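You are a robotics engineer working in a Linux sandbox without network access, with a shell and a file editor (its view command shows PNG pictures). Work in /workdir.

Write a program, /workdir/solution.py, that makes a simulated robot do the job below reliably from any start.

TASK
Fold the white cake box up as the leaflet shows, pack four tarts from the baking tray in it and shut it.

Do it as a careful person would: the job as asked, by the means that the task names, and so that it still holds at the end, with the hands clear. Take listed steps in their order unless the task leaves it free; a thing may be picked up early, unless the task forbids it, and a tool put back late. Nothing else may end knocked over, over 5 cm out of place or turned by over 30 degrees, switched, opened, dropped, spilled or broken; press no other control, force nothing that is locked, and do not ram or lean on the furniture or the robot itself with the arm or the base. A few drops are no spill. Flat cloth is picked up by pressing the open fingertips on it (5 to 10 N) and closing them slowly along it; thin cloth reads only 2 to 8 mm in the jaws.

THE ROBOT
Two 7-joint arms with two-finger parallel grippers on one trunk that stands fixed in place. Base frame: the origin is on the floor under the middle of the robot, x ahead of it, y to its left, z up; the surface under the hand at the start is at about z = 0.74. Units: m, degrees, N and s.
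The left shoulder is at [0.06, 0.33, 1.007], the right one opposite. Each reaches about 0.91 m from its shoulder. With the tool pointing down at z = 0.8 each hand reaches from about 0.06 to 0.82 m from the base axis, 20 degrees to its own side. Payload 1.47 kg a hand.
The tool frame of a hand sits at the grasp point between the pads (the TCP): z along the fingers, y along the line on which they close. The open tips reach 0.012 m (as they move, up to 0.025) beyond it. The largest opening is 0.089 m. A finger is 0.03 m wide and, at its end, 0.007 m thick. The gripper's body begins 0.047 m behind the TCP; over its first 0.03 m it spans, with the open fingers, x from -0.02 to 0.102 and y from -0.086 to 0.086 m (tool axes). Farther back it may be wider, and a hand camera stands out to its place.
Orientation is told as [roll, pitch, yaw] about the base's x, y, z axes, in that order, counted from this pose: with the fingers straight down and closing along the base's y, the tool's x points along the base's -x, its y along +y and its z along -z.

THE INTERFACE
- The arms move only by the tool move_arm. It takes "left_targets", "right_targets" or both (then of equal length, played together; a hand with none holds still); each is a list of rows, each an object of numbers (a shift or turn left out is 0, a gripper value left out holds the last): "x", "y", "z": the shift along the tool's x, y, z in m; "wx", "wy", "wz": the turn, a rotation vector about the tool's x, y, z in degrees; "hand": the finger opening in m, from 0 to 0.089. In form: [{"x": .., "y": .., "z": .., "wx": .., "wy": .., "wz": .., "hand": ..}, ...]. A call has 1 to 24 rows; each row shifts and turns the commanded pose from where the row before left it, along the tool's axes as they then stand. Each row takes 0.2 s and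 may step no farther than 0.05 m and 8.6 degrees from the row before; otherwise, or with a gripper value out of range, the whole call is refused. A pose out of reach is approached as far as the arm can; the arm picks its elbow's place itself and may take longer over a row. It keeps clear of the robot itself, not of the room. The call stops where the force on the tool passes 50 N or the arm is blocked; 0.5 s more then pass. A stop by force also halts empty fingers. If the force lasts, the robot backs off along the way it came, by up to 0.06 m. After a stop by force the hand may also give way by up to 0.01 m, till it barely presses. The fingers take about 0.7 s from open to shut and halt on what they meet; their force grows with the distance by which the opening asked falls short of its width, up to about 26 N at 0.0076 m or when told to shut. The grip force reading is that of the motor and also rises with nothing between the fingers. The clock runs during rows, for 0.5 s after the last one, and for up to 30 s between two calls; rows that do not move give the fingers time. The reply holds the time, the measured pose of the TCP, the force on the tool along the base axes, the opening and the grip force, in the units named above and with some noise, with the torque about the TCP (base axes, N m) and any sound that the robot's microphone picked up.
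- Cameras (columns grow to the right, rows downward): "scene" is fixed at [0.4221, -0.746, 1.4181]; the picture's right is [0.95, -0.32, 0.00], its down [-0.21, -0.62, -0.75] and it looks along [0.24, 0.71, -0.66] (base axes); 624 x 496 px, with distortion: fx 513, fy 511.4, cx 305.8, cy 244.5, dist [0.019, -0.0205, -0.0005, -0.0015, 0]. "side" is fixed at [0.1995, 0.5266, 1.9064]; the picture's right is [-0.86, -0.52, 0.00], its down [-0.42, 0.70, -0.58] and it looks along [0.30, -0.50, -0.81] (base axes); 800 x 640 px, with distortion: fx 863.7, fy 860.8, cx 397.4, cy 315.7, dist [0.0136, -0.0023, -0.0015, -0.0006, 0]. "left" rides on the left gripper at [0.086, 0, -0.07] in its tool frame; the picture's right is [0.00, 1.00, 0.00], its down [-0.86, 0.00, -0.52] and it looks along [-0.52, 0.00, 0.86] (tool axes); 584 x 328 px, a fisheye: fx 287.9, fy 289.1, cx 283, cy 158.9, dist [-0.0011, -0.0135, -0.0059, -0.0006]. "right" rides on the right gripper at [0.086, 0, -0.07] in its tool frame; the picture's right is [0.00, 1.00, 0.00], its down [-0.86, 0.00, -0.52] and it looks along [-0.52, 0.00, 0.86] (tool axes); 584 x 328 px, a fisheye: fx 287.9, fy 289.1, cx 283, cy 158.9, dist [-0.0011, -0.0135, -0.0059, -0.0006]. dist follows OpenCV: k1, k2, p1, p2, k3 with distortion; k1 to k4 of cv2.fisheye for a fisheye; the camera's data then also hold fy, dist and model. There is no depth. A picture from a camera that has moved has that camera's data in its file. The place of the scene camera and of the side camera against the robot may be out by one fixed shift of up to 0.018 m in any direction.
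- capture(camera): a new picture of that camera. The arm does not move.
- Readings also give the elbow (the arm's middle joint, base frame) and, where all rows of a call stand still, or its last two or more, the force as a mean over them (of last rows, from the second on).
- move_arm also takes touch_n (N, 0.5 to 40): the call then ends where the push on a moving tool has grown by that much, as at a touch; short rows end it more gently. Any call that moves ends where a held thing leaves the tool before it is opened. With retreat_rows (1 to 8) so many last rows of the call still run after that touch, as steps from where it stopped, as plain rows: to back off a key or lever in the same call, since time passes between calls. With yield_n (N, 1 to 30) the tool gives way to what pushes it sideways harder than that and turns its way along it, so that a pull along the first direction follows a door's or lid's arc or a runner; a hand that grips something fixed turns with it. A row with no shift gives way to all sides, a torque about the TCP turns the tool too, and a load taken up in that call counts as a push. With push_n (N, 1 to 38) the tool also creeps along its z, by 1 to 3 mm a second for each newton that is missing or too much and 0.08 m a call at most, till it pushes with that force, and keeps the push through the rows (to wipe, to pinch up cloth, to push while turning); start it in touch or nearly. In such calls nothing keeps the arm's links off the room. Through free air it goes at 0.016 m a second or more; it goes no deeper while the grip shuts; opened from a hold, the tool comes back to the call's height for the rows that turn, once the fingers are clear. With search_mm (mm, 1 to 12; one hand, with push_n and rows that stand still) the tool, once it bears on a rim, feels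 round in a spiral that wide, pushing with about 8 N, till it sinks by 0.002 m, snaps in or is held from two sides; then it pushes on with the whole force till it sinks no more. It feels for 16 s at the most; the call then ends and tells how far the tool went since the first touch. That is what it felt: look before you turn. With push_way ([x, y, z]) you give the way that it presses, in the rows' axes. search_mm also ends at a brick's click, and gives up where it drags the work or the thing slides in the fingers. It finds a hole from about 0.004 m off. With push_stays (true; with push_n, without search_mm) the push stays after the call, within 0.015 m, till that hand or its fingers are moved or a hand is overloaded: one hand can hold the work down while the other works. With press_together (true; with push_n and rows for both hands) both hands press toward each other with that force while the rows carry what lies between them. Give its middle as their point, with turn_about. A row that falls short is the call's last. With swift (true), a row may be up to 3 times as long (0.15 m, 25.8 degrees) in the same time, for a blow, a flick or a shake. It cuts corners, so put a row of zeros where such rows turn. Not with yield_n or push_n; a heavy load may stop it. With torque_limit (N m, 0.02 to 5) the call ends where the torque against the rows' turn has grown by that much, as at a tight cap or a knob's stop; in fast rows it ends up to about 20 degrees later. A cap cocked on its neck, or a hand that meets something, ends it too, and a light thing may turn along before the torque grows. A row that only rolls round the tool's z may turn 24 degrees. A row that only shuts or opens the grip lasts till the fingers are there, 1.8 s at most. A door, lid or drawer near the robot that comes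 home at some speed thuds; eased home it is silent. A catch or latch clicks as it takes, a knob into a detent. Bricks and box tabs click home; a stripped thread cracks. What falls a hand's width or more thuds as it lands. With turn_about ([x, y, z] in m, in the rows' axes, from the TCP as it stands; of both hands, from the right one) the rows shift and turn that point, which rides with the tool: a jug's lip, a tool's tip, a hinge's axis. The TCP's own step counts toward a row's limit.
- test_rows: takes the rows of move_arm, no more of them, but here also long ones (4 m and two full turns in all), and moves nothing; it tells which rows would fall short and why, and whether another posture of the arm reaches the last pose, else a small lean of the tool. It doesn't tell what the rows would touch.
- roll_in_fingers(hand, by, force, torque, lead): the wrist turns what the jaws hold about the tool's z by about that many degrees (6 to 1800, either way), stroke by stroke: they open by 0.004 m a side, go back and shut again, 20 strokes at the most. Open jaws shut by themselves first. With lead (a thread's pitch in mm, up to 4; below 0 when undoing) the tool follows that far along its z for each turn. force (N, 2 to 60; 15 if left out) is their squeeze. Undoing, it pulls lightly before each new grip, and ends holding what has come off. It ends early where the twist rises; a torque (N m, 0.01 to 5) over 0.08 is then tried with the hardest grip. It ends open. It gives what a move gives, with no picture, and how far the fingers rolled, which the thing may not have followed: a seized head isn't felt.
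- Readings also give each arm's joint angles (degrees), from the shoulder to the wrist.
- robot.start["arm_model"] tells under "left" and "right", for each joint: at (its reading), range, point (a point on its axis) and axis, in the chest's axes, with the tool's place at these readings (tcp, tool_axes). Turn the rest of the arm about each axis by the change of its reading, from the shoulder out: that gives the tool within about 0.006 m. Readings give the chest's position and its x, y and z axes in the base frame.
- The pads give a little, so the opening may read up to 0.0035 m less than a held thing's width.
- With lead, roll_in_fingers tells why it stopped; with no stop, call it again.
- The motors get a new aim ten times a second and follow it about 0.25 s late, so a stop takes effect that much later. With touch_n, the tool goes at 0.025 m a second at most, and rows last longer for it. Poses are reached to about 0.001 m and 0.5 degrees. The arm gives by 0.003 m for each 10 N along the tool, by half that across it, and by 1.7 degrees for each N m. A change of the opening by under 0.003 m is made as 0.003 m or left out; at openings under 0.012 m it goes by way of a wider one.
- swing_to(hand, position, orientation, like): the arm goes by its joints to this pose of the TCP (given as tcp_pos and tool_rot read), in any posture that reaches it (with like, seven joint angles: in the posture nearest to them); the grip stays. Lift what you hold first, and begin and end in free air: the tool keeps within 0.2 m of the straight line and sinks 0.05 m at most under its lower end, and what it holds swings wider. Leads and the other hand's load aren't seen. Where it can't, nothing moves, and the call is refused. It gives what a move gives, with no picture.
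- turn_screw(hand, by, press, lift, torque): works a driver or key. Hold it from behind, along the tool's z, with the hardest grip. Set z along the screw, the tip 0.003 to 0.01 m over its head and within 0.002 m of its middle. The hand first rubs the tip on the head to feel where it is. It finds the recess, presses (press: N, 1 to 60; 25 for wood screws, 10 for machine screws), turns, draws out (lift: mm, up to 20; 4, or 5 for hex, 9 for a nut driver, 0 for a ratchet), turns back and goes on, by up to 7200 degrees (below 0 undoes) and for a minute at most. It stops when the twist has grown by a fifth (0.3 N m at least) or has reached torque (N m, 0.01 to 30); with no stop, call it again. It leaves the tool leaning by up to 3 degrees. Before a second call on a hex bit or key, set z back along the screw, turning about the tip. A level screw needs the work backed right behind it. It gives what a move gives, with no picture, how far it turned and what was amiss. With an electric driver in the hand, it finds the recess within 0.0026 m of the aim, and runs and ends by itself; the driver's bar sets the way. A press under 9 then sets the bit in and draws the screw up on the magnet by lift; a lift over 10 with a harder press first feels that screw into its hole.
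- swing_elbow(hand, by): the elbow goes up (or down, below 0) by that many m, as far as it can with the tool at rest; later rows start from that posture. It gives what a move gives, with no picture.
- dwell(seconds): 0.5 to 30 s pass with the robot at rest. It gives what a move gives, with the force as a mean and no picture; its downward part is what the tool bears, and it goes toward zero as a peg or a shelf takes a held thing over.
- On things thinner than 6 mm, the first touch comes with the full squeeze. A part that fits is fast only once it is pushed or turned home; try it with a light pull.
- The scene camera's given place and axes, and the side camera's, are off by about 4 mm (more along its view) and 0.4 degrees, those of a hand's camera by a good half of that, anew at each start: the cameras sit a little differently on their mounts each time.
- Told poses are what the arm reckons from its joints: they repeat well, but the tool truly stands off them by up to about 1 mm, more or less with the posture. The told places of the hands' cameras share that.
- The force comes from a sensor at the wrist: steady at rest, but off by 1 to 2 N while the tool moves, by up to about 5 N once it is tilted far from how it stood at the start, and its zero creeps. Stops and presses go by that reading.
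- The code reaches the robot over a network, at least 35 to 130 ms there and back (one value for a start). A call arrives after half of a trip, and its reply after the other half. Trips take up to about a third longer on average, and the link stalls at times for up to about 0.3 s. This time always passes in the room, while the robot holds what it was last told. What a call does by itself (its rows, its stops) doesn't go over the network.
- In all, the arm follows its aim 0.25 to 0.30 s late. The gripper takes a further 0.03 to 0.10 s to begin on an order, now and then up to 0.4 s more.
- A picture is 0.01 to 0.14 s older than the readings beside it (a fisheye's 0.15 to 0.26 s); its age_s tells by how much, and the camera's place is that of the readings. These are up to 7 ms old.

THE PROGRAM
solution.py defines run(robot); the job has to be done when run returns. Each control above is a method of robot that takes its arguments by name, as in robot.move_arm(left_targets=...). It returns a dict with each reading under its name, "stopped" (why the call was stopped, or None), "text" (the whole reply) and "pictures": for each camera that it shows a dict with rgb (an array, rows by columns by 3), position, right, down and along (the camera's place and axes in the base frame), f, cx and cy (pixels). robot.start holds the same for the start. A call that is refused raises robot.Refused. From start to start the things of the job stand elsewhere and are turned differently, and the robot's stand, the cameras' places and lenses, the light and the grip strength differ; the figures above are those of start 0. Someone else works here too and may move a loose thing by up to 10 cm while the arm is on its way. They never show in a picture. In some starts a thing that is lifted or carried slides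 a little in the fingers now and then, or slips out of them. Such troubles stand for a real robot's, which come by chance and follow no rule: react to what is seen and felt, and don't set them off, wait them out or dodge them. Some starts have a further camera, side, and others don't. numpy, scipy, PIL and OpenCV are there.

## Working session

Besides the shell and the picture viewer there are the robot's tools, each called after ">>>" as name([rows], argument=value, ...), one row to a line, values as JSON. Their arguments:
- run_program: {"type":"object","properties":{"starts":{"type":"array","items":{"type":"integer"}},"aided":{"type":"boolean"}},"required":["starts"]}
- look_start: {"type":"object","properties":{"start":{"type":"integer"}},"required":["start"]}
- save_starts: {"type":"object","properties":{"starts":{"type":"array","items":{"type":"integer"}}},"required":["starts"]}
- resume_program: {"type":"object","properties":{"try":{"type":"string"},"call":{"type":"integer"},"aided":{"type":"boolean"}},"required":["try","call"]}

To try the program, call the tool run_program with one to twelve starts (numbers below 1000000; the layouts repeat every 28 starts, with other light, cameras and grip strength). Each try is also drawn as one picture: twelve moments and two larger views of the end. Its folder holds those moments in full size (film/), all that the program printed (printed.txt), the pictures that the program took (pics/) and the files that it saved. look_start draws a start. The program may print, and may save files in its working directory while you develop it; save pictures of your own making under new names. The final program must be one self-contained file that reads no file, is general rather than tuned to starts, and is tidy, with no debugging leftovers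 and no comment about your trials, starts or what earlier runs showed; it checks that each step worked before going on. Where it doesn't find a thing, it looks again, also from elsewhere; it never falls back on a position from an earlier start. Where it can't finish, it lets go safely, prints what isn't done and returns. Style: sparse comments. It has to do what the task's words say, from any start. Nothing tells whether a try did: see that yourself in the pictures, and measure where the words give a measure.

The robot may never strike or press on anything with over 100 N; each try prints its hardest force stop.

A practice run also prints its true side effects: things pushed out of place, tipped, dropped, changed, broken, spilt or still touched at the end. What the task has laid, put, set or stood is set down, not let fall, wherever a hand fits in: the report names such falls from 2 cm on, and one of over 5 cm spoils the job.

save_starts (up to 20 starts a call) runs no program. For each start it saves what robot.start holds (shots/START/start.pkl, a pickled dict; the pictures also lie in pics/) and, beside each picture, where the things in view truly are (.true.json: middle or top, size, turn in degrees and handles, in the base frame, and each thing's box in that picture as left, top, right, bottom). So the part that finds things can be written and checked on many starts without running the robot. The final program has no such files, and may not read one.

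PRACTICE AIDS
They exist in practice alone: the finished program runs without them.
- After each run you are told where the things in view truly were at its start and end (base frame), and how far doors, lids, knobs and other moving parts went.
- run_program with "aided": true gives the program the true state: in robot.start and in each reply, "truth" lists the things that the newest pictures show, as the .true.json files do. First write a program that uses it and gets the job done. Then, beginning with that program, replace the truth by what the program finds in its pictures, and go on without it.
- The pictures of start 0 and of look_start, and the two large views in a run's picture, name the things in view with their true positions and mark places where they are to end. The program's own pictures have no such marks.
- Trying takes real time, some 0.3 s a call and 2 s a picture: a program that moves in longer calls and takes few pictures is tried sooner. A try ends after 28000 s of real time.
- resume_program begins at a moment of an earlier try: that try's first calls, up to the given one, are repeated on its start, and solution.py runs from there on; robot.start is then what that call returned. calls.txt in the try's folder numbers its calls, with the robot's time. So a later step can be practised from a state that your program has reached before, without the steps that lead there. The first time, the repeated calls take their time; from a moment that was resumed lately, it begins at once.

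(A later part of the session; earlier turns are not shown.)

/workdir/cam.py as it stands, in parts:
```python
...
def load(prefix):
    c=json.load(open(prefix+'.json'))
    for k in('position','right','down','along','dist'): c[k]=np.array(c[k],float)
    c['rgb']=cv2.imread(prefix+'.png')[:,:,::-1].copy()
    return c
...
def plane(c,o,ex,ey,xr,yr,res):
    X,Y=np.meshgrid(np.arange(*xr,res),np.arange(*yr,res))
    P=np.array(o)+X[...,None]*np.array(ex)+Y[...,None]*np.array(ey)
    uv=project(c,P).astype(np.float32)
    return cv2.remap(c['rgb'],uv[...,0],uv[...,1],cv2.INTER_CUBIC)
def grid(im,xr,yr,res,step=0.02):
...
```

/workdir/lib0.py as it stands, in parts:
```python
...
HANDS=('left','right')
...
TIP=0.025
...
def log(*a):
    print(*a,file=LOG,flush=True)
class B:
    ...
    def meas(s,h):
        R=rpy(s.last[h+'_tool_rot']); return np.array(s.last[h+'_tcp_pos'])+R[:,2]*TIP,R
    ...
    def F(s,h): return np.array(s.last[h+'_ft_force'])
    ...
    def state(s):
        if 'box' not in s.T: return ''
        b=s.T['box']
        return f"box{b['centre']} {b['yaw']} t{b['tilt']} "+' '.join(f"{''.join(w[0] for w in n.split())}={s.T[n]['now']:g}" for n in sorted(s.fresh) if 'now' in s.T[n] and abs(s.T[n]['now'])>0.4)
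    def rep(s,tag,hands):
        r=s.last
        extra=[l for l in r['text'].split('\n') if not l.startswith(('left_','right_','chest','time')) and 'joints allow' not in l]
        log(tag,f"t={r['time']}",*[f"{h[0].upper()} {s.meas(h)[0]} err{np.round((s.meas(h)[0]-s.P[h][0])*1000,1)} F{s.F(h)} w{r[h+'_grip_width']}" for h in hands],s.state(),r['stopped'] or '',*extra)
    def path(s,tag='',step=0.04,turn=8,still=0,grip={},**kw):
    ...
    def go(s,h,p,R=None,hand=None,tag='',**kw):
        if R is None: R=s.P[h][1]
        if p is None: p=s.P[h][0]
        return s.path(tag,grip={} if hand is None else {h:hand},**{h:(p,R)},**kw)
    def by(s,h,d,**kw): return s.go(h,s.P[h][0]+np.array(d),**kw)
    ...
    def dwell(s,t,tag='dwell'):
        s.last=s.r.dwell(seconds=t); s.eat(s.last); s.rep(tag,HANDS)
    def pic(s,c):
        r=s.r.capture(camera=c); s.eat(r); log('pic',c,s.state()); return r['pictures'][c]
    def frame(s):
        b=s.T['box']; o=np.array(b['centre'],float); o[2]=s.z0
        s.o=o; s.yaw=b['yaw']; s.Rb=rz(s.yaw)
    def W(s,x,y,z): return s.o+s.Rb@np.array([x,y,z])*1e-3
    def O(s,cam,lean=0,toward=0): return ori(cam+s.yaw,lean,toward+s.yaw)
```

View /workdir/v/a.jpg

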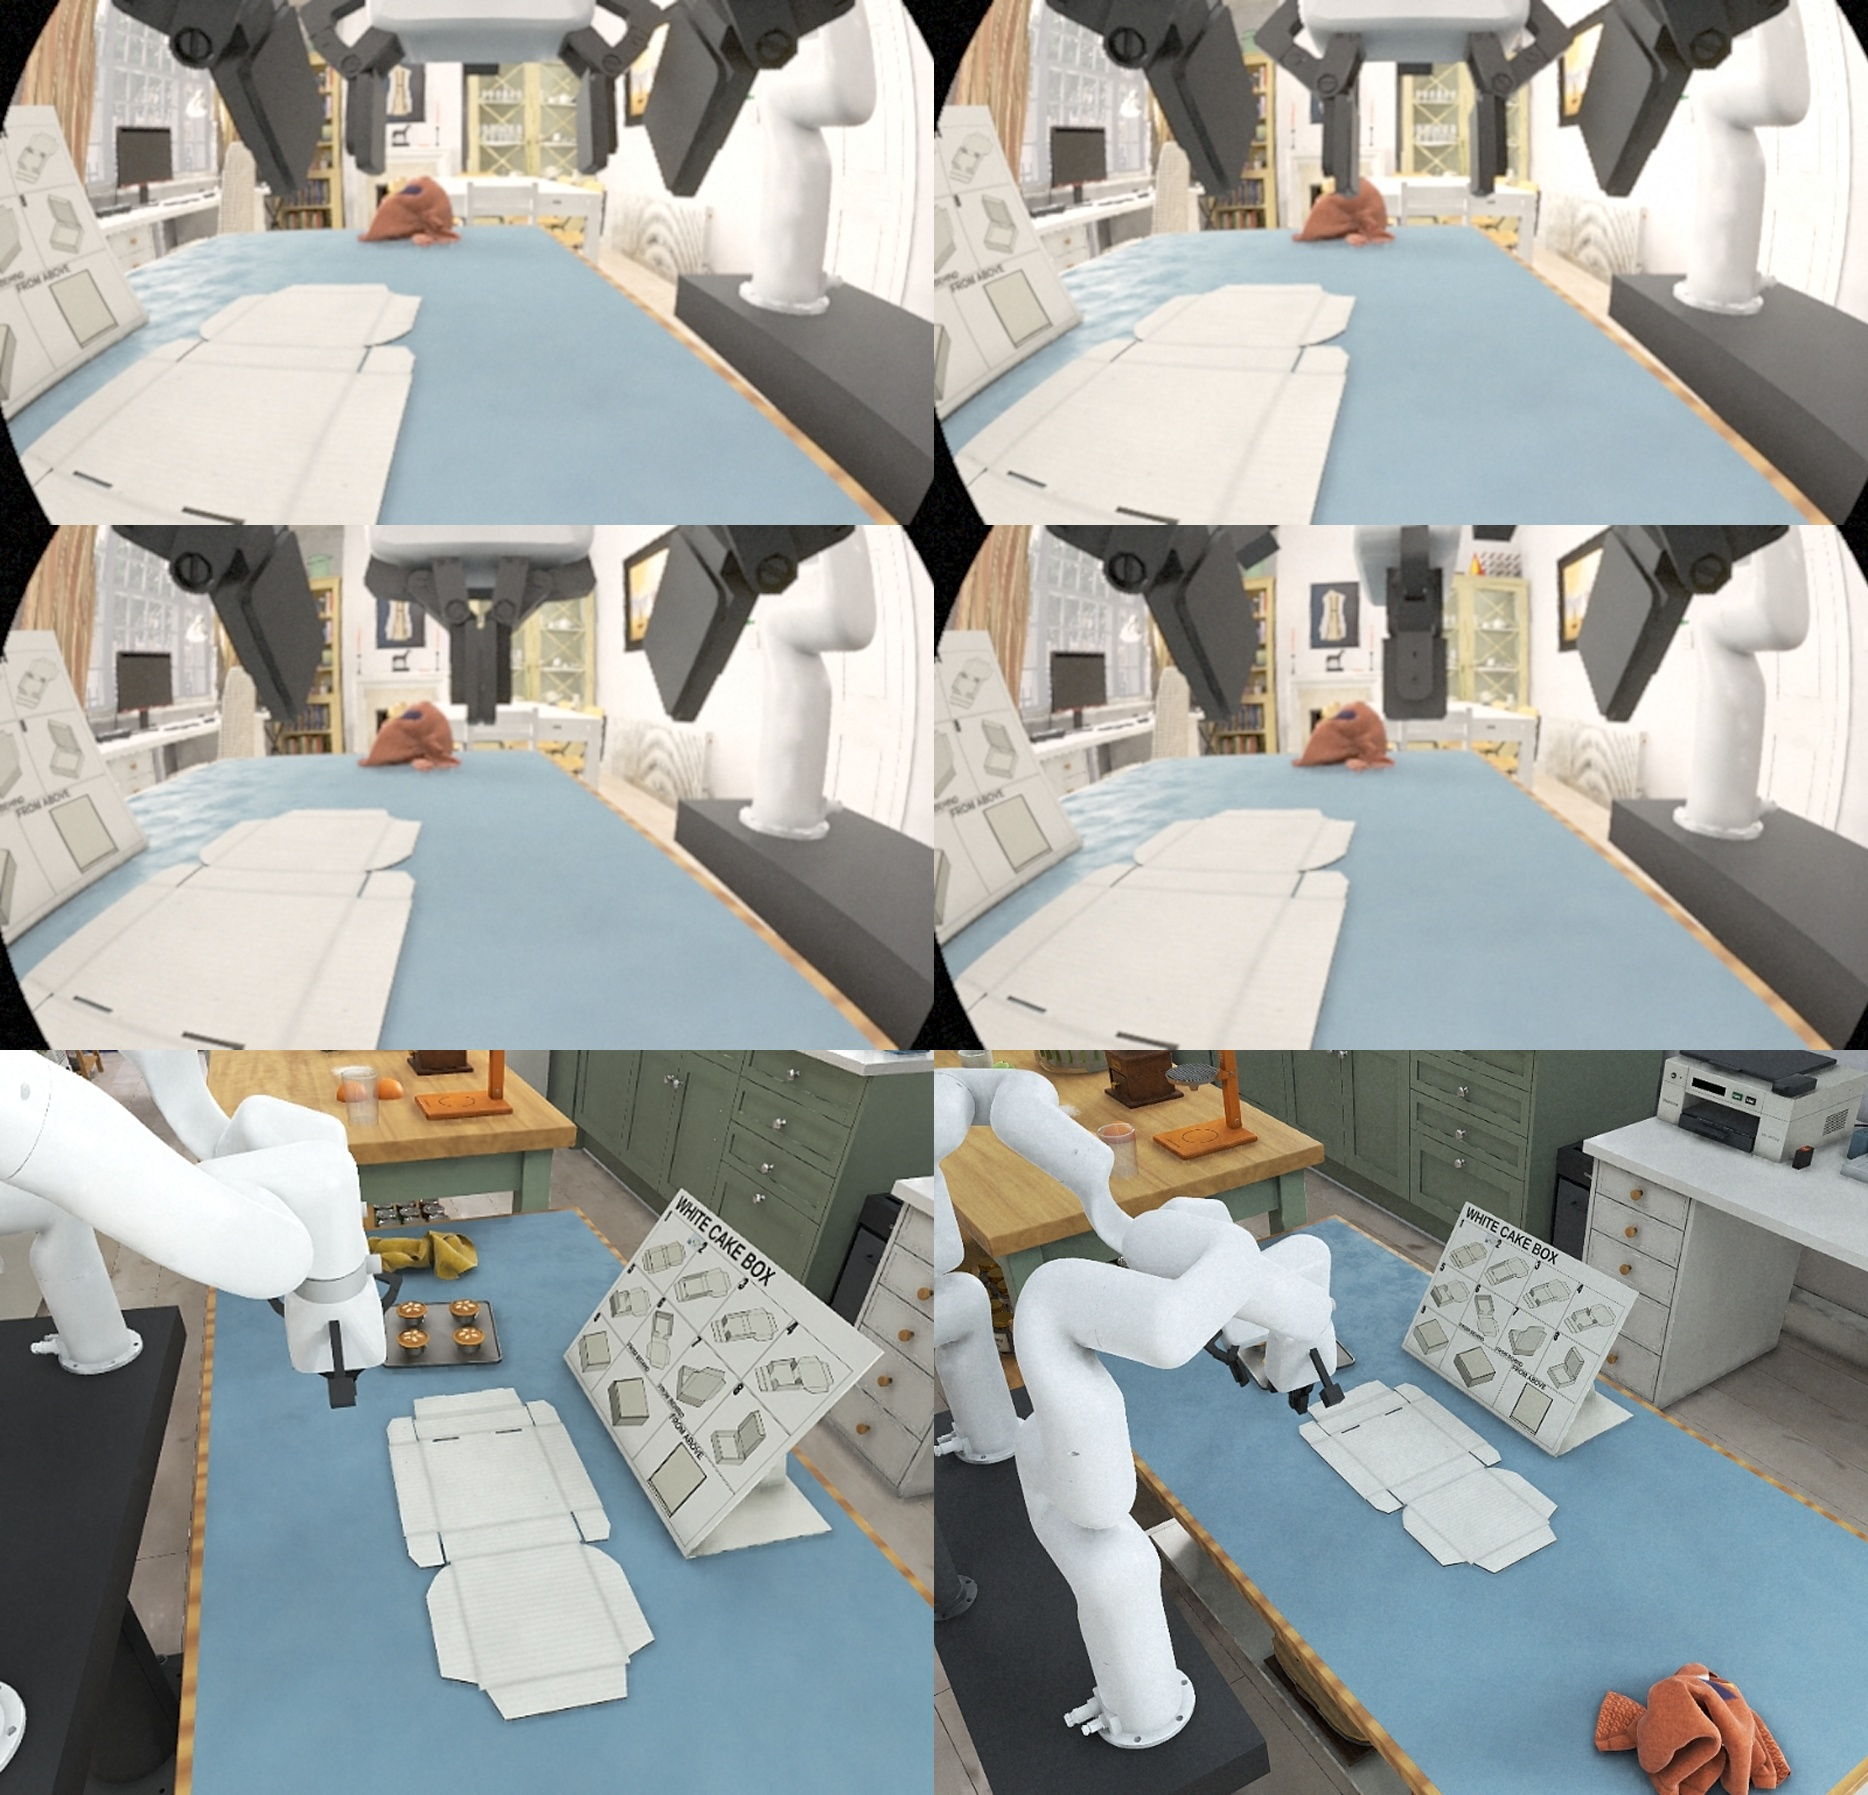

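```bash
cd /workdir; python3 - <<'E'
s=open('lib0.py').read()
s=s.replace("""        log(tag,f"t={r['time']}",*[f"{h[0].upper()} {s.meas(h)[0]} err{np.round((s.meas(h)[0]-s.P[h][0])*1000,1)} F{s.F(h)} w{r[h+'_grip_width']}" for h in hands],s.state(),r['stopped'] or '',*extra)""",
"""        extra=['TOUCH' if 'changed by as much' in e else e[:150] for e in extra]
        if not tag and not extra: return
        f=lambda v:'('+','.join('%.1f'%x for x in v)+')'
        log(tag,f"t={r['time']:.0f}",*[f"{h[0].upper()}{f(s.Rb.T@(s.meas(h)[0]-s.o)*1000)} F{f(s.Rb.T@s.F(h))}" for h in hands],s.state(),*extra)""")
s=s.replace("""        return f"box{b['centre']} {b['yaw']} t{b['tilt']} "+""","""        d=np.round(s.Rb.T@(b['centre']-s.o)*1000).astype(int)
        return f"box({d[0]},{d[1]},{d[2]},{(b['yaw']-s.yaw+180)%360-180:.0f},t{b['tilt']}) "+""")
s=s.replace("s.P={}\n","s.P={}; s.o=np.zeros(3); s.Rb=np.eye(3); s.yaw=0\n")
s+='''
    def hold(s,h,p,R,n=12):
        s.go(h,p+[0,0,0.06],R,hand=0); s.go(h,p+[0,0,0.006])
        s.by(h,[0,0,-0.02],step=0.002,touch_n=3)
        s.by(h,[0,0,-n*0.0003],tag='hold',still=2)
    def way(s,h,d): return [float(x) for x in s.P[h][1].T@s.Rb@np.array(d,float)]
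def tipz(w): return np.interp(w,[0,0.015,0.03,0.045,0.06,0.075,0.089],[0.0243,0.025,0.0248,0.0235,0.021,0.0172,0.012])
def pt(p,R,w=0,x=0,y=0,z=0):
    """nominal tip position that puts tool point (x,y,tip+z) mm at p"""
    return np.array(p)-R@np.array([x*1e-3,y*1e-3,z*1e-3+tipz(w)-TIP])
'''
open('lib0.py','w').write(s)
E
cat > e.py <<'E'
def run(robot):
    b=B(robot); b.z0=0.744; b.pic('scene'); b.frame()
    b.go('right',b.W(130,60,60),b.O(90,10,0),hand=0.089)
    b.hold('left',b.W(20,-60,3+5),b.O(-90,20,-90))
    R=b.O(90,8,0)
    sg=np.sign(R[:,1]@b.Rb[:,0])
    P=lambda x,z: pt(b.W(x,50,z),R,0.089,y=sg*44.5)
    b.go('right',P(132,8),R)
    b.by('right',[0,0,-0.02],step=0.002,touch_n=3,tag='table')
    b.by('right',[0,0,0.0008],tag='up')
    b.by('right',b.Rb@[-0.015,0,0],step=0.001,touch_n=3,tag='edge')
    b.pic('right')
    b.by('right',[0,0,0],still=3,push_n=5,push_way=b.way('right',[-1,0,0]),tag='push')
    for i in range(5):
        b.by('right',[0,0,0.004],step=0.001,push_n=5,push_way=b.way('right',[-1,0,0]),tag='lift')
    b.pic('right');b.pic('scene')
E
cat lib0.py e.py > solution.py
cat > L <<'E'
#!/bin/bash
d=$(ls -d /workdir/runs/* | tail -1); echo $d $(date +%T) calls $(wc -l < $d/calls.txt); cat $d/log.txt; ls $d/pics | grep png | grep -v ^000 | tr '\n' ' '
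E
chmod +x L
```

```text
(no output)
```

>>> resume_program(try="004_start3", call=67, aided=true)

```text
start 3: the program ran to its end; ended at 128 s after 19 calls; force stops 0; side effects: none; picture: runs/005_start3/film.png
truly, at the start (base frame, m): white cake box middle [0.623, -0.069, 0.745], turned -179.0 degrees; tart middle [0.56, 0.241, 0.761], turned -6.0 degrees; white cake box inside top [0.623, -0.07, 0.747], turned -179.0 degrees; tart middle [0.658, 0.322, 0.761], turned 114.0 degrees; tart middle [0.569, 0.331, 0.761], turned 34.0 degrees; tart middle [0.649, 0.232, 0.761], turned 74.0 degrees; white cake box right side middle [0.52, -0.071, 0.745], turned to 0.0 degrees (shut 90.0, open 0.0); white cake box right front ear middle [0.518, 0.04, 0.745], turned to -0.0 degrees (shut 90.0, open 0.0); white cake box right back ear middle [0.522, -0.178, 0.745], turned to 0.0 degrees (shut 90.0, open 0.0); baking tray middle [0.609, 0.281, 0.748], turned -6.0 degrees; white cake box front wall middle [0.621, 0.04, 0.745], turned to -0.0 degrees (shut 90.0, open 0.0); white cake box wall top middle [0.621, 0.065, 0.745], turned to -0.0 degrees (shut 90.0, open 0.0); white cake box inner wall middle [0.62, 0.089, 0.745], turned to 0.0 degrees (shut 90.0, open 0.0); white cake box back wall middle [0.625, -0.177, 0.745], turned to -0.0 degrees (shut 90.0, open 0.0); white cake box right lid wing middle [0.534, -0.284, 0.745], turned to 0.0 degrees (shut 90.0, open 0.0); white cake box left side middle [0.726, -0.067, 0.745], turned to 0.0 degrees (shut 90.0, open 0.0)
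truly, at the end (base frame, m): white cake box middle [0.547, -0.066, 0.746], turned -177.0 degrees; tart middle [0.56, 0.241, 0.761], turned -6.0 degrees; white cake box inside top [0.547, -0.068, 0.747], turned -177.0 degrees; tart middle [0.658, 0.322, 0.761], turned 114.0 degrees; tart middle [0.569, 0.331, 0.761], turned 34.0 degrees; tart middle [0.649, 0.232, 0.761], turned 74.0 degrees; white cake box front wall middle [0.541, 0.042, 0.746], turned to 0.0 degrees (shut 90.0, open 0.0); white cake box back wall middle [0.553, -0.174, 0.746], turned to -0.0 degrees (shut 90.0, open 0.0); white cake box wall top middle [0.54, 0.067, 0.746], turned to -0.0 degrees (shut 90.0, open 0.0); white cake box right front ear middle [0.438, 0.039, 0.746], turned to 0.0 degrees (shut 90.0, open 0.0); white cake box right side middle [0.444, -0.071, 0.746], turned to -0.0 degrees (shut 90.0, open 0.0); white cake box inner wall middle [0.539, 0.091, 0.746], turned to -0.0 degrees (shut 90.0, open 0.0); white cake box right back ear middle [0.45, -0.179, 0.746], turned to 0.0 degrees (shut 90.0, open 0.0); white cake box left front ear middle [0.644, 0.049, 0.746], turned to 0.0 degrees (shut 90.0, open 0.0); white cake box left side middle [0.65, -0.061, 0.746], turned to 0.0 degrees (shut 90.0, open 0.0); white cake box left back ear middle [0.655, -0.168, 0.746], turned to 0.0 degrees (shut 90.0, open 0.0)
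truly, parts that move: white cake box right side turns from 90 (shut) to 0 (open) degrees: 0 at the start, 0 to 0 on the way, -0 at the end; white cake box right front ear turns from 90 (shut) to 0 (open) degrees: -0 at the start, -0 to -0 on the way, 0 at the end; white cake box right back ear turns from 90 (shut) to 0 (open) degrees: 0 at the start, 0 to 0 on the way, 0 at the end; white cake box front wall turns from 90 (shut) to 0 (open) degrees: -0 at the start, -0 to -0 on the way, 0 at the end; white cake box wall top turns from 90 (shut) to 0 (open) degrees: -0 at the start, -0 to -0 on the way, -0 at the end; white cake box inner wall turns from 90 (shut) to 0 (open) degrees: 0 at the start, 0 to 0 on the way, -0 at the end; white cake box back wall turns from 90 (shut) to 0 (open) degrees: -0 at the start, -0 to -0 on the way, -0 at the end; white cake box right lid wing turns from 90 (shut) to 0 (open) degrees: 0 at the start, 0 to 0 on the way, 0 at the end
```

```bash
/workdir/L
```

```text
/workdir/runs/005_start3 23:23:31 calls 86
pic scene box(540,-66,746,-177,t0) 
 t=110 L(19.2,-60.3,7.5) F(-0.2,0.4,0.2) box(0,0,2,0,t0)  TOUCH
hold t=111 L(19.0,-60.1,7.2) F(2.6,-0.9,6.6) box(0,0,1,0,t0) 
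table t=114 R(86.9,50.5,-6.2) F(-0.5,0.4,0.9) box(-1,0,2,0,t0)  TOUCH
up t=115 R(86.9,50.5,-5.0) F(-0.3,0.2,0.0) box(-1,0,2,0,t0) 
edge t=118 R(75.3,50.2,-3.9) F(-0.3,0.1,0.4) box(-2,0,2,0,t0)  TOUCH
pic right box(-2,0,2,0,t0) 
push t=120 R(72.0,50.3,-4.4) F(1.5,0.1,3.8) box(-5,0,2,0,t0) 
lift t=121 R(62.8,50.5,-1.5) F(-0.1,0.2,0.2) box(-7,0,2,0,t0) 
lift t=123 R(52.8,50.7,3.0) F(-0.2,0.4,0.1) box(-7,0,2,0,t0) 
lift t=124 R(42.0,50.2,7.4) F(-0.2,0.1,0.2) box(-7,0,2,0,t0) 
lift t=126 R(30.9,49.8,10.9) F(-0.1,0.2,0.0) box(-7,0,2,0,t0) 
lift t=128 R(20.5,50.4,14.7) F(-0.1,0.2,0.1) box(-7,0,2,0,t0) 
pic right box(-7,0,2,0,t0) 
pic scene box(-7,0,2,0,t0) 
083_scene.png 084_scene.png 096_right.png 104_right.png 105_scene.png 
```

```bash
cd /workdir; python3 -c "
from cam import *
from scipy.spatial.transform import Rotation as Rot
def rpy(r): return Rot.from_euler('xyz',r,degrees=True).as_matrix()@np.diag([-1.,1,-1])
d='runs/004_start3/pics/'
ims=[]
for n,p,r,ax,off in ((12,[0.4498, -0.0539, 0.9048],[0.1, -9.8, 90.0],1,-0.012),(16,[0.4498, -0.0539, 0.9048],[0.1, -9.8, 90.0],1,-0.012),(20,[0.4498, -0.084, 0.9041],[-10.0, -0.1, -179.9],0,-0.005)):
    c=load(d+f'{n:03d}_left');R=rpy(r)
    xr=(-0.08,0.08) if ax else (-0.05,0.05);yr=(-0.07,0.035)
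    im=plane(c,p+R[:,1-ax]*off,R[:,ax],R[:,2],xr,yr,0.00022)
    im=(255*(im/255.)**0.6).astype(np.uint8)
    ims.append(grid(im,xr,yr,0.00022,0.01))
top=np.hstack(ims)[:,:,::-1]
a=cv2.imread('runs/005_start3/pics/096_right.png')
a=np.hstack([a[180:328,50:230],a[180:328,350:530]])
a=(255*(a/255.)**0.6).astype(np.uint8)
a=cv2.resize(a,(top.shape[1],int(a.shape[0]*top.shape[1]/a.shape[1])),interpolation=cv2.INTER_CUBIC)
cv2.imwrite('v/a.jpg',np.vstack([top,a]))
"
```

```text
(no output)
```

View /workdir/v/a.jpg

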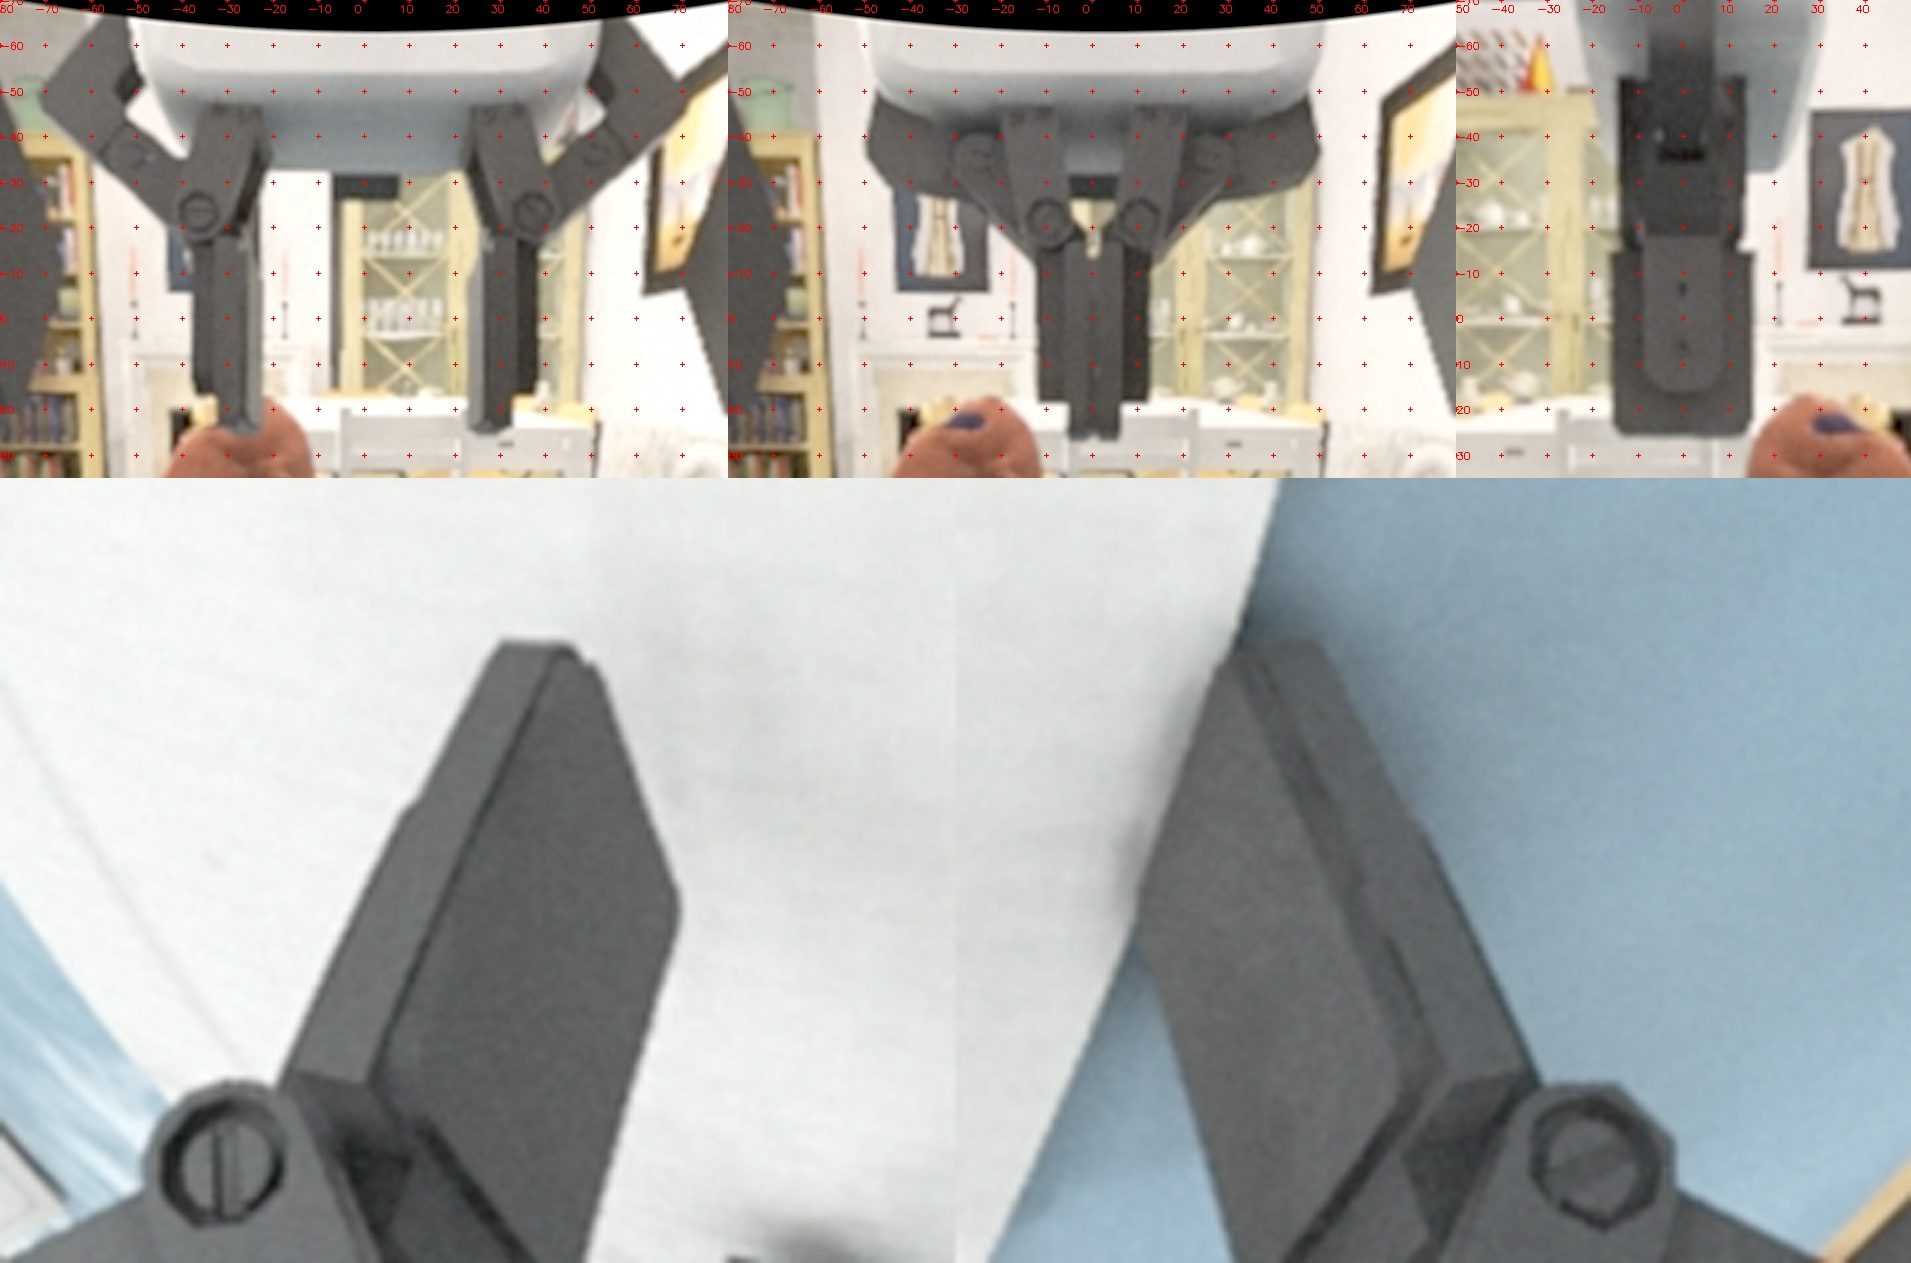

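```bash
cd /workdir; cat > e.py <<'E'
def run(robot):
    b=B(robot); b.z0=0.744; b.pic('scene'); b.frame()
    b.go('right',b.W(130,60,60),b.O(90,0,0),hand=0)
    b.hold('left',b.W(10,-70,3+5),b.O(-90,20,-90),n=30)
    for name,lean,w,yy in(('A',0,0,-6.3),('B',2.5,0.089,44.5),('C',-15,0,-6.3),('D',5,0,-6.3)):
        log(name); b.frame()
        R=b.O(90,lean,0)
        sg=np.sign(R[:,1]@b.Rb[:,0])
        P=lambda x,z: pt(b.W(x,55,z),R,w,y=sg*yy)
        b.go('right',P(132,30),R,hand=w,still=3)
        b.go('right',P(130,5),R)
        b.by('right',[0,0,-0.02],step=0.002,touch_n=3,tag='table')
        b.by('right',[0,0,-0.0005],tag='dn')
        b.by('right',b.Rb@[-0.015,0,0],step=0.001,touch_n=4,tag='edge')
        b.by('right',[0,0,-0.0003],still=3,push_n=5,push_way=b.way('right',[-1,0,0]),tag='push')
        for i in range(6):
            b.by('right',[0,0,0.003],step=0.0006,push_n=5,push_way=b.way('right',[-1,0,0]),tag='lift')
            if b.T['right side']['now']<0.5: break
        b.by('right',b.Rb@[0.02,0,0],tag='off')
        b.by('right',[0,0,0.03],tag='off')
        if b.T['right side']['now']>3: break
E
cat lib0.py e.py > solution.py
```

```text
(no output)
```

>>> resume_program(try="004_start3", call=67, aided=true)

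```text
start 3: the program ran to its end; ended at 155 s after 42 calls; force stops 0; side effects: tart box is still touched; picture: runs/006_start3/film.png
truly, at the start (base frame, m): white cake box middle [0.623, -0.069, 0.745], turned -179.0 degrees; tart middle [0.56, 0.241, 0.761], turned -6.0 degrees; white cake box inside top [0.623, -0.07, 0.747], turned -179.0 degrees; tart middle [0.658, 0.322, 0.761], turned 114.0 degrees; tart middle [0.569, 0.331, 0.761], turned 34.0 degrees; tart middle [0.649, 0.232, 0.761], turned 74.0 degrees; white cake box right side middle [0.52, -0.071, 0.745], turned to 0.0 degrees (shut 90.0, open 0.0); white cake box right front ear middle [0.518, 0.04, 0.745], turned to -0.0 degrees (shut 90.0, open 0.0); white cake box right back ear middle [0.522, -0.178, 0.745], turned to 0.0 degrees (shut 90.0, open 0.0); baking tray middle [0.609, 0.281, 0.748], turned -6.0 degrees; white cake box front wall middle [0.621, 0.04, 0.745], turned to -0.0 degrees (shut 90.0, open 0.0); white cake box wall top middle [0.621, 0.065, 0.745], turned to -0.0 degrees (shut 90.0, open 0.0); white cake box inner wall middle [0.62, 0.089, 0.745], turned to 0.0 degrees (shut 90.0, open 0.0); white cake box back wall middle [0.625, -0.177, 0.745], turned to -0.0 degrees (shut 90.0, open 0.0); white cake box right lid wing middle [0.534, -0.284, 0.745], turned to 0.0 degrees (shut 90.0, open 0.0); white cake box left side middle [0.726, -0.067, 0.745], turned to 0.0 degrees (shut 90.0, open 0.0)
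truly, at the end (base frame, m): white cake box middle [0.573, -0.065, 0.746], turned -177.0 degrees; tart middle [0.56, 0.241, 0.761], turned -6.0 degrees; white cake box inside top [0.573, -0.067, 0.747], turned -177.0 degrees; tart middle [0.658, 0.322, 0.761], turned 114.0 degrees; tart middle [0.569, 0.331, 0.761], turned 34.0 degrees; tart middle [0.649, 0.232, 0.761], turned 74.0 degrees; white cake box front wall middle [0.568, 0.043, 0.746], turned to 0.0 degrees (shut 90.0, open 0.0); white cake box right front ear middle [0.465, 0.039, 0.746], turned to 0.0 degrees (shut 90.0, open 0.0); white cake box wall top middle [0.566, 0.068, 0.746], turned to -0.0 degrees (shut 90.0, open 0.0); white cake box right side middle [0.47, -0.071, 0.746], turned to 0.0 degrees (shut 90.0, open 0.0); white cake box right back ear middle [0.476, -0.178, 0.746], turned to 0.0 degrees (shut 90.0, open 0.0); white cake box inner wall middle [0.565, 0.092, 0.746], turned to -0.0 degrees (shut 90.0, open 0.0); white cake box left front ear middle [0.67, 0.051, 0.746], turned to 0.0 degrees (shut 90.0, open 0.0); white cake box left side middle [0.676, -0.06, 0.746], turned to 0.0 degrees (shut 90.0, open 0.0); white cake box back wall middle [0.579, -0.173, 0.745], turned to -0.0 degrees (shut 90.0, open 0.0); white cake box right lid wing middle [0.491, -0.284, 0.746], turned to 0.0 degrees (shut 90.0, open 0.0)
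truly, parts that move: white cake box right side turns from 90 (shut) to 0 (open) degrees: 0 at the start, 0 to 0 on the way, 0 at the end; white cake box right front ear turns from 90 (shut) to 0 (open) degrees: -0 at the start, -0 to -0 on the way, 0 at the end; white cake box right back ear turns from 90 (shut) to 0 (open) degrees: 0 at the start, 0 to 0 on the way, 0 at the end; white cake box front wall turns from 90 (shut) to 0 (open) degrees: -0 at the start, -0 to -0 on the way, 0 at the end; white cake box wall top turns from 90 (shut) to 0 (open) degrees: -0 at the start, -0 to -0 on the way, -0 at the end; white cake box inner wall turns from 90 (shut) to 0 (open) degrees: 0 at the start, 0 to 0 on the way, -0 at the end; white cake box back wall turns from 90 (shut) to 0 (open) degrees: -0 at the start, -0 to -0 on the way, -0 at the end; white cake box right lid wing turns from 90 (shut) to 0 (open) degrees: 0 at the start, 0 to 0 on the way, 0 at the end
```

```bash
/workdir/L
```

```text
/workdir/runs/006_start3 23:26:08 calls 109
pic scene box(540,-66,746,-177,t0) 
 t=110 L(9.8,-69.7,7.4) F(0.0,0.3,0.3) box(0,0,2,0,t0)  TOUCH
hold t=111 L(8.4,-68.9,7.0) F(5.1,-2.2,14.8) box(-1,1,2,0,t0) 
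A
table t=115 R(136.5,55.6,-0.8) F(-0.4,-0.1,0.5) box(0,0,2,0,t0)  TOUCH
dn t=116 R(136.5,55.6,-0.8) F(0.4,0.3,2.8) box(0,0,2,0,t0) 
edge t=117 R(136.0,55.7,-0.8) F(-0.2,0.1,0.2) box(0,0,2,0,t0)  TOUCH
push t=118 R(130.8,55.7,-0.8) F(1.8,-0.3,2.9) box(0,0,2,0,t0) 
lift t=120 R(122.1,55.8,1.9) F(0.4,-0.2,1.3) box(-7,-1,2,0,t0) 
off t=121 R(142.4,55.8,1.3) F(-0.2,-0.2,0.1) box(-7,-1,2,0,t0) 
off t=122 R(143.0,56.0,31.6) F(-0.1,0.0,-0.2) box(-7,-1,2,0,t0) 
B
table t=126 R(85.3,55.0,-10.9) F(-0.2,0.1,0.7) box(0,0,2,0,t0)  TOUCH
dn t=127 R(85.4,55.0,-10.9) F(-0.4,-0.2,0.7) box(0,0,2,0,t0) 
edge t=128 R(84.8,55.1,-10.9) F(-0.4,0.2,1.0) box(0,0,2,0,t0)  TOUCH
push t=129 R(80.2,54.6,-11.2) F(1.9,-0.2,3.7) box(0,0,2,0,t0) 
lift t=131 R(69.3,54.7,-8.1) F(0.4,-0.3,1.2) box(-8,0,2,0,t0) 
off t=132 R(90.1,55.3,-9.2) F(-0.2,0.1,0.0) box(-8,0,2,0,t0) 
off t=133 R(89.9,55.2,21.1) F(-0.2,-0.2,0.1) box(-8,0,2,0,t0) 
C
table t=137 R(136.3,54.9,0.2) F(-0.2,-0.7,0.4) box(0,0,2,0,t0)  TOUCH
dn t=138 R(136.3,54.8,0.2) F(-0.4,-0.6,0.1) box(0,0,2,0,t0) 
edge t=139 R(135.8,54.8,0.2) F(-0.5,-0.7,-0.3) box(0,0,2,0,t0)  TOUCH
push t=141 R(130.5,55.6,0.3) F(1.6,-1.0,2.9) box(-1,0,2,0,t0) 
lift t=142 R(120.3,55.5,2.7) F(0.5,-0.9,1.0) box(-10,0,1,0,t0) 
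off t=143 R(140.0,55.7,2.2) F(-0.5,-0.7,-0.2) box(-10,0,2,0,t0) 
off t=144 R(140.3,54.9,32.8) F(-0.9,-0.5,0.2) box(-10,0,2,0,t0) 
D
table t=148 R(135.9,54.6,-0.6) F(-0.5,-0.1,0.2) box(0,1,2,0,t0)  TOUCH
dn t=149 R(135.9,54.5,-0.6) F(-0.2,0.1,0.4) box(0,1,2,0,t0) 
edge t=150 R(135.3,54.4,-0.5) F(-0.6,0.1,0.4) box(0,1,2,0,t0)  TOUCH
push t=152 R(130.8,54.8,-0.2) F(2.0,0.3,3.7) box(0,1,2,0,t0) 
lift t=154 R(121.0,54.9,1.7) F(0.1,-0.1,0.7) box(-7,0,2,0,t0) 
off t=154 R(140.8,54.7,1.6) F(-0.6,0.2,0.0) box(-7,0,2,0,t0) 
off t=155 R(141.5,54.5,31.7) F(-0.5,0.4,0.2) box(-7,0,2,0,t0) 
084_scene.png 085_scene.png 
```

```bash
cd /workdir; python3 - <<'E'
s=open('lib0.py').read()
s=s.replace("s.by(h,[0,0,-n*0.0003],tag='hold',still=2)","s.by(h,[0,0,0],tag='hold',still=3,push_n=n,push_stays=True,push_way=s.way(h,[0,0,-1]))")
s=s.replace("for h in hands],s.state()","for h in HANDS if h in hands or np.linalg.norm(s.F(h))>2],s.state()")
open('lib0.py','w').write(s)
E
cat > e.py <<'E'
def run(robot):
    b=B(robot); b.z0=0.744; b.pic('scene'); b.frame()
    b.go('right',b.W(130,60,60),b.O(90,0,0),hand=0)
    b.hold('left',b.W(10,-70,3+5),b.O(-90,20,-90),n=20)
    for name,lean,w,yy in(('A',0,0,-6.3),('B',2.5,0.089,44.5),('C',-15,0,-6.3),('D',5,0,-6.3)):
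        log(name); b.frame()
        R=b.O(90,lean,0)
        sg=np.sign(R[:,1]@b.Rb[:,0])
        P=lambda x,z: pt(b.W(x,55,z),R,w,y=sg*yy)
        b.go('right',P(132,30),R,hand=w,still=3)
        b.go('right',P(128,5),R)
        b.by('right',[0,0,-0.02],step=0.002,touch_n=3,tag='table')
        b.by('right',[0,0,-0.0003],still=8,push_n=5,push_way=b.way('right',[-1,0,0]),tag='push')
        for i in range(6):
            b.by('right',[0,0,0.003],step=0.0006,push_n=5,push_way=b.way('right',[-1,0,0]),tag='lift')
            if b.T['right side']['now']<0.5: break
        b.by('right',b.Rb@[0.02,0,0],tag='off')
        b.by('right',[0,0,0.03])
        if b.T['right side']['now']>3: break
E
cat lib0.py e.py > solution.py
```

```text
(no output)
```

>>> resume_program(try="004_start3", call=67, aided=true)

```text
start 3: the program ran to its end; ended at 172 s after 44 calls; force stops 0; side effects: tart box is still touched; picture: runs/007_start3/film.png
truly, at the start (base frame, m): white cake box middle [0.623, -0.069, 0.745], turned -179.0 degrees; tart middle [0.56, 0.241, 0.761], turned -6.0 degrees; white cake box inside top [0.623, -0.07, 0.747], turned -179.0 degrees; tart middle [0.658, 0.322, 0.761], turned 114.0 degrees; tart middle [0.569, 0.331, 0.761], turned 34.0 degrees; tart middle [0.649, 0.232, 0.761], turned 74.0 degrees; white cake box right side middle [0.52, -0.071, 0.745], turned to 0.0 degrees (shut 90.0, open 0.0); white cake box right front ear middle [0.518, 0.04, 0.745], turned to -0.0 degrees (shut 90.0, open 0.0); white cake box right back ear middle [0.522, -0.178, 0.745], turned to 0.0 degrees (shut 90.0, open 0.0); baking tray middle [0.609, 0.281, 0.748], turned -6.0 degrees; white cake box front wall middle [0.621,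 0.04, 0.745], turned to -0.0 degrees (shut 90.0, open 0.0); white cake box wall top middle [0.621, 0.065, 0.745], turned to -0.0 degrees (shut 90.0, open 0.0); white cake box inner wall middle [0.62, 0.089, 0.745], turned to 0.0 degrees (shut 90.0, open 0.0); white cake box back wall middle [0.625, -0.177, 0.745], turned to -0.0 degrees (shut 90.0, open 0.0); white cake box right lid wing middle [0.534, -0.284, 0.745], turned to 0.0 degrees (shut 90.0, open 0.0); white cake box left side middle [0.726, -0.067, 0.745], turned to 0.0 degrees (shut 90.0, open 0.0)
truly, at the end (base frame, m): white cake box middle [0.55, -0.067, 0.746], turned -175.0 degrees; tart middle [0.56, 0.241, 0.761], turned -6.0 degrees; white cake box inside top [0.55, -0.069, 0.747], turned -175.0 degrees; tart middle [0.658, 0.322, 0.761], turned 114.0 degrees; tart middle [0.569, 0.331, 0.761], turned 34.0 degrees; tart middle [0.649, 0.232, 0.761], turned 74.0 degrees; white cake box front wall middle [0.54, 0.041, 0.746], turned to 0.8 degrees (shut 90.0, open 0.0); white cake box wall top middle [0.538, 0.066, 0.746], turned to 0.0 degrees (shut 90.0, open 0.0); white cake box inner wall middle [0.535, 0.09, 0.747], turned to 0.0 degrees (shut 90.0, open 0.0); white cake box right back ear middle [0.457, -0.184, 0.746], turned to 0.0 degrees (shut 90.0, open 0.0); white cake box right side middle [0.447, -0.076, 0.746], turned to -0.0 degrees (shut 90.0, open 0.0); white cake box right front ear middle [0.437, 0.033, 0.746], turned to 0.9 degrees (shut 90.0, open 0.0); white cake box left front ear middle [0.642, 0.052, 0.746], turned to 0.9 degrees (shut 90.0, open 0.0); white cake box left side middle [0.652, -0.058, 0.746], turned to 0.0 degrees (shut 90.0, open 0.0); white cake box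 back wall middle [0.56, -0.175, 0.746], turned to -0.0 degrees (shut 90.0, open 0.0); white cake box right lid wing middle [0.476, -0.289, 0.746], turned to 0.0 degrees (shut 90.0, open 0.0)
truly, parts that move: white cake box right side turns from 90 (shut) to 0 (open) degrees: 0 at the start, 0 to 5.8 on the way, -0 at the end; white cake box right front ear turns from 90 (shut) to 0 (open) degrees: -0 at the start, -0 to 4 on the way, 0.9 at the end; white cake box right back ear turns from 90 (shut) to 0 (open) degrees: 0 at the start, 0 to 0 on the way, 0 at the end; white cake box front wall turns from 90 (shut) to 0 (open) degrees: -0 at the start, -0 to 4.7 on the way, 0.8 at the end; white cake box wall top turns from 90 (shut) to 0 (open) degrees: -0 at the start, -0 to -0 on the way, 0 at the end; white cake box inner wall turns from 90 (shut) to 0 (open) degrees: 0 at the start, 0 to 0 on the way, 0 at the end; white cake box back wall turns from 90 (shut) to 0 (open) degrees: -0 at the start, -1.3 to -0 on the way, -0 at the end; white cake box right lid wing turns from 90 (shut) to 0 (open) degrees: 0 at the start, 0 to 0 on the way, 0 at the end
```

```bash
/workdir/L
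```

```text
/workdir/runs/007_start3 23:28:43 calls 111
pic scene box(540,-66,746,-177,t0) 
 t=110 L(9.4,-70.4,7.6) F(-0.4,0.7,0.1) box(0,0,2,0,t0)  TOUCH
hold t=112 L(8.1,-69.5,6.9) F(7.7,-4.0,21.1) box(-1,1,2,0,t0) 
A
table t=116 L(8.8,-70.3,6.9) F(7.0,-3.6,20.8) R(135.1,55.5,-0.8) F(-0.1,0.1,0.2) box(0,0,2,0,t0)  TOUCH
push t=118 L(8.0,-70.3,7.2) F(5.9,-2.8,20.0) R(129.6,55.4,-0.9) F(3.6,0.0,4.4) box(-1,0,2,0,t0) 
lift t=120 L(7.2,-70.1,7.4) F(4.1,-1.8,19.0) R(127.9,56.6,0.0) F(2.7,0.8,-0.6) box(-3,0,2,0,t0) rs=0.8
lift t=122 L(6.0,-69.9,7.0) F(1.8,-1.4,19.5) R(125.6,57.2,2.5) F(3.9,1.9,-1.1) box(-4,0,2,1,t0) bw=-0.5 rs=3.2
lift t=124 L(5.7,-69.8,7.0) F(1.7,-1.4,19.8) R(120.8,55.9,8.0) F(-0.2,0.1,-0.1) box(-5,0,2,1,t0) fw=0.7 lfe=0.7 rs=0.8
lift t=126 L(5.7,-69.8,7.0) F(1.4,-1.1,18.9) R(107.1,55.6,11.1) F(0.0,0.1,0.0) box(-5,0,2,1,t0) fw=0.7 lfe=0.7 rs=0.8
lift t=128 L(5.7,-69.8,7.0) F(1.8,-1.3,19.9) R(94.9,55.6,14.0) F(-0.4,-0.3,0.1) box(-5,0,2,1,t0) fw=0.7 lfe=0.7 rs=0.8
lift t=129 L(5.7,-69.8,7.0) F(1.6,-1.1,19.2) R(82.3,55.6,17.0) F(0.2,-0.2,-0.2) box(-5,0,2,1,t0) fw=0.7 lfe=0.7 rs=0.8
off t=130 L(5.7,-69.8,6.9) F(1.2,-1.1,18.7) R(101.2,55.5,16.5) F(-0.1,0.1,0.1) box(-5,0,2,1,t0) fw=0.7 lfe=0.6 rs=0.8
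B
table t=135 L(9.5,-70.2,7.0) F(1.3,-0.9,19.3) R(82.9,55.4,-10.8) F(-0.3,0.0,0.3) box(0,0,2,0,t0) fw=0.7 lfe=0.6 rs=0.8 TOUCH
push t=137 L(9.2,-70.2,7.0) F(0.8,-0.8,19.0) R(79.0,55.0,-11.2) F(4.9,0.9,3.4) box(0,0,2,0,t0) fw=0.7 lfe=0.6 rs=0.7
lift t=139 L(8.9,-70.0,7.1) F(0.5,-0.5,18.7) R(78.0,55.6,-9.8) F(3.3,0.4,-0.7) box(-1,0,2,0,t0) fw=0.7 lfe=0.6 rs=2.2
lift t=141 L(8.6,-69.9,7.1) F(-0.0,-0.4,18.6) R(77.1,56.2,-7.9) F(3.4,1.5,-1.2) box(-2,0,3,1,t1) bw=-1 fw=0.7 lfe=0.6 rs=3
lift t=143 L(8.5,-69.9,7.1) F(0.4,-0.7,20.4) R(76.0,56.3,-4.5) F(4.2,1.3,-1.7) box(-2,0,4,1,t1) bw=-1.2 fw=1.5 lfe=1.4 rfe=1.1 rs=4.8
lift t=145 L(8.2,-70.0,7.2) F(-0.2,-0.8,20.1) R(75.3,56.4,-1.7) F(4.8,1.7,-1.7) box(-3,0,5,1,t3) bw=-1.2 fw=2.6 lfe=2.4 rfe=2.1 rs=5.2
lift t=146 L(8.0,-70.1,7.3) F(-0.5,-0.8,20.2) R(74.8,56.1,0.7) F(4.6,1.7,-1.7) box(-3,0,7,1,t4) bw=-1.3 fw=3.6 lfe=3.4 rfe=3.1 rs=5.4
lift t=148 L(7.8,-70.4,7.4) F(-0.6,-0.8,20.3) R(74.4,56.0,3.3) F(4.3,1.5,-1.7) box(-4,-1,8,1,t5) bw=-1.3 fw=4.7 lfe=4.4 rfe=4 rs=5.8
off t=149 L(7.8,-70.2,7.2) F(-0.6,-0.5,20.0) R(90.1,55.2,6.8) F(-0.8,-0.3,0.1) box(-4,0,2,1,t0) fw=0.8 lfe=0.9 rfe=0.9 rs=0.6
C
table t=155 L(10.6,-70.5,7.2) F(-0.9,-0.2,19.5) R(130.0,54.1,2.9) F(-0.6,-0.3,0.6) box(0,0,2,0,t0) fw=0.8 lfe=0.9 rfe=0.9 TOUCH
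push t=157 L(10.6,-70.5,7.2) F(-0.9,-0.2,19.5) R(120.6,53.7,3.0) F(1.1,-0.8,2.1) box(0,0,1,0,t0) fw=0.8 lfe=0.9 rfe=0.9
lift t=159 L(10.6,-70.5,7.2) F(-0.8,-0.3,19.7) R(107.9,53.7,5.6) F(-0.4,-0.6,0.1) box(0,0,2,0,t0) fw=0.8 lfe=0.9 rfe=0.9
off t=160 L(10.6,-70.5,7.1) F(-1.1,-0.2,19.1) R(127.7,54.1,5.3) F(-0.1,-0.7,-0.3) box(0,0,2,0,t0) fw=0.8 lfe=0.9 rfe=0.9
D
table t=165 L(10.6,-70.5,7.2) F(-0.7,-0.3,19.6) R(135.4,55.3,-0.6) F(-0.2,0.4,0.2) box(0,0,2,0,t0) fw=0.8 lfe=0.9 rfe=0.9 TOUCH
push t=167 L(10.6,-70.5,7.2) F(-1.0,-0.0,19.4) R(126.4,55.1,1.6) F(3.7,0.2,6.7) box(0,0,1,0,t0) fw=0.8 lfe=0.9 rfe=0.9
lift t=169 L(10.6,-70.5,7.2) F(-0.5,-0.4,19.8) R(122.4,55.9,2.2) F(-0.3,0.1,0.6) box(0,0,2,0,t0) fw=0.8 lfe=0.9 rfe=0.9
off t=170 L(10.6,-70.5,7.1) F(-0.2,-0.3,20.5) R(142.4,55.7,2.5) F(-0.5,0.3,0.0) box(0,0,2,0,t0) fw=0.8 lfe=0.9 rfe=0.9
084_scene.png 085_scene.png 
```

```bash
cd /workdir; cat > e.py <<'E'
def run(robot):
    b=B(robot); b.z0=0.744; b.pic('scene'); b.frame()
    w=0.04
    b.go('right',b.W(130,60,60),b.O(90,0,0),hand=w)
    b.hold('left',b.W(-10,0,3+5),b.O(-90,20,-90),n=28)
    b.frame()
    R=b.O(90,4.5,0)
    sg=np.sign(R[:,1]@b.Rb[:,0])
    P=lambda x,z: pt(b.W(x,35,z),R,w,y=sg*w*500)
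    b.go('right',P(132,30),R,hand=w,still=3)
    b.go('right',P(128,5),R)
    b.by('right',[0,0,-0.02],step=0.002,touch_n=3,tag='table')
    b.by('right',[0,0,-0.0005],still=8,push_n=7,push_way=b.way('right',[-1,0,0]),tag='push')
    a0=0
    for a in (6,10,15,20,25,30,35,40,45,50):
        m=np.radians(a+a0)/2;d=np.radians(a-a0)*0.043;a0=a
        b.by('right',b.Rb@[-np.sin(m)*d,0,np.cos(m)*d],step=0.0012,push_n=8,push_way=b.way('right',[-np.cos(m),0,-np.sin(m)]),tag='lift%d'%a)
        if np.linalg.norm(b.F('right'))<1.5: break
    b.by('right',b.Rb@[0.02,0,0],tag='off')
    b.dwell(3);b.dwell(10)
    b.by('right',[0,0,0.03])
E
cat lib0.py e.py > solution.py
```

```text
(no output)
```

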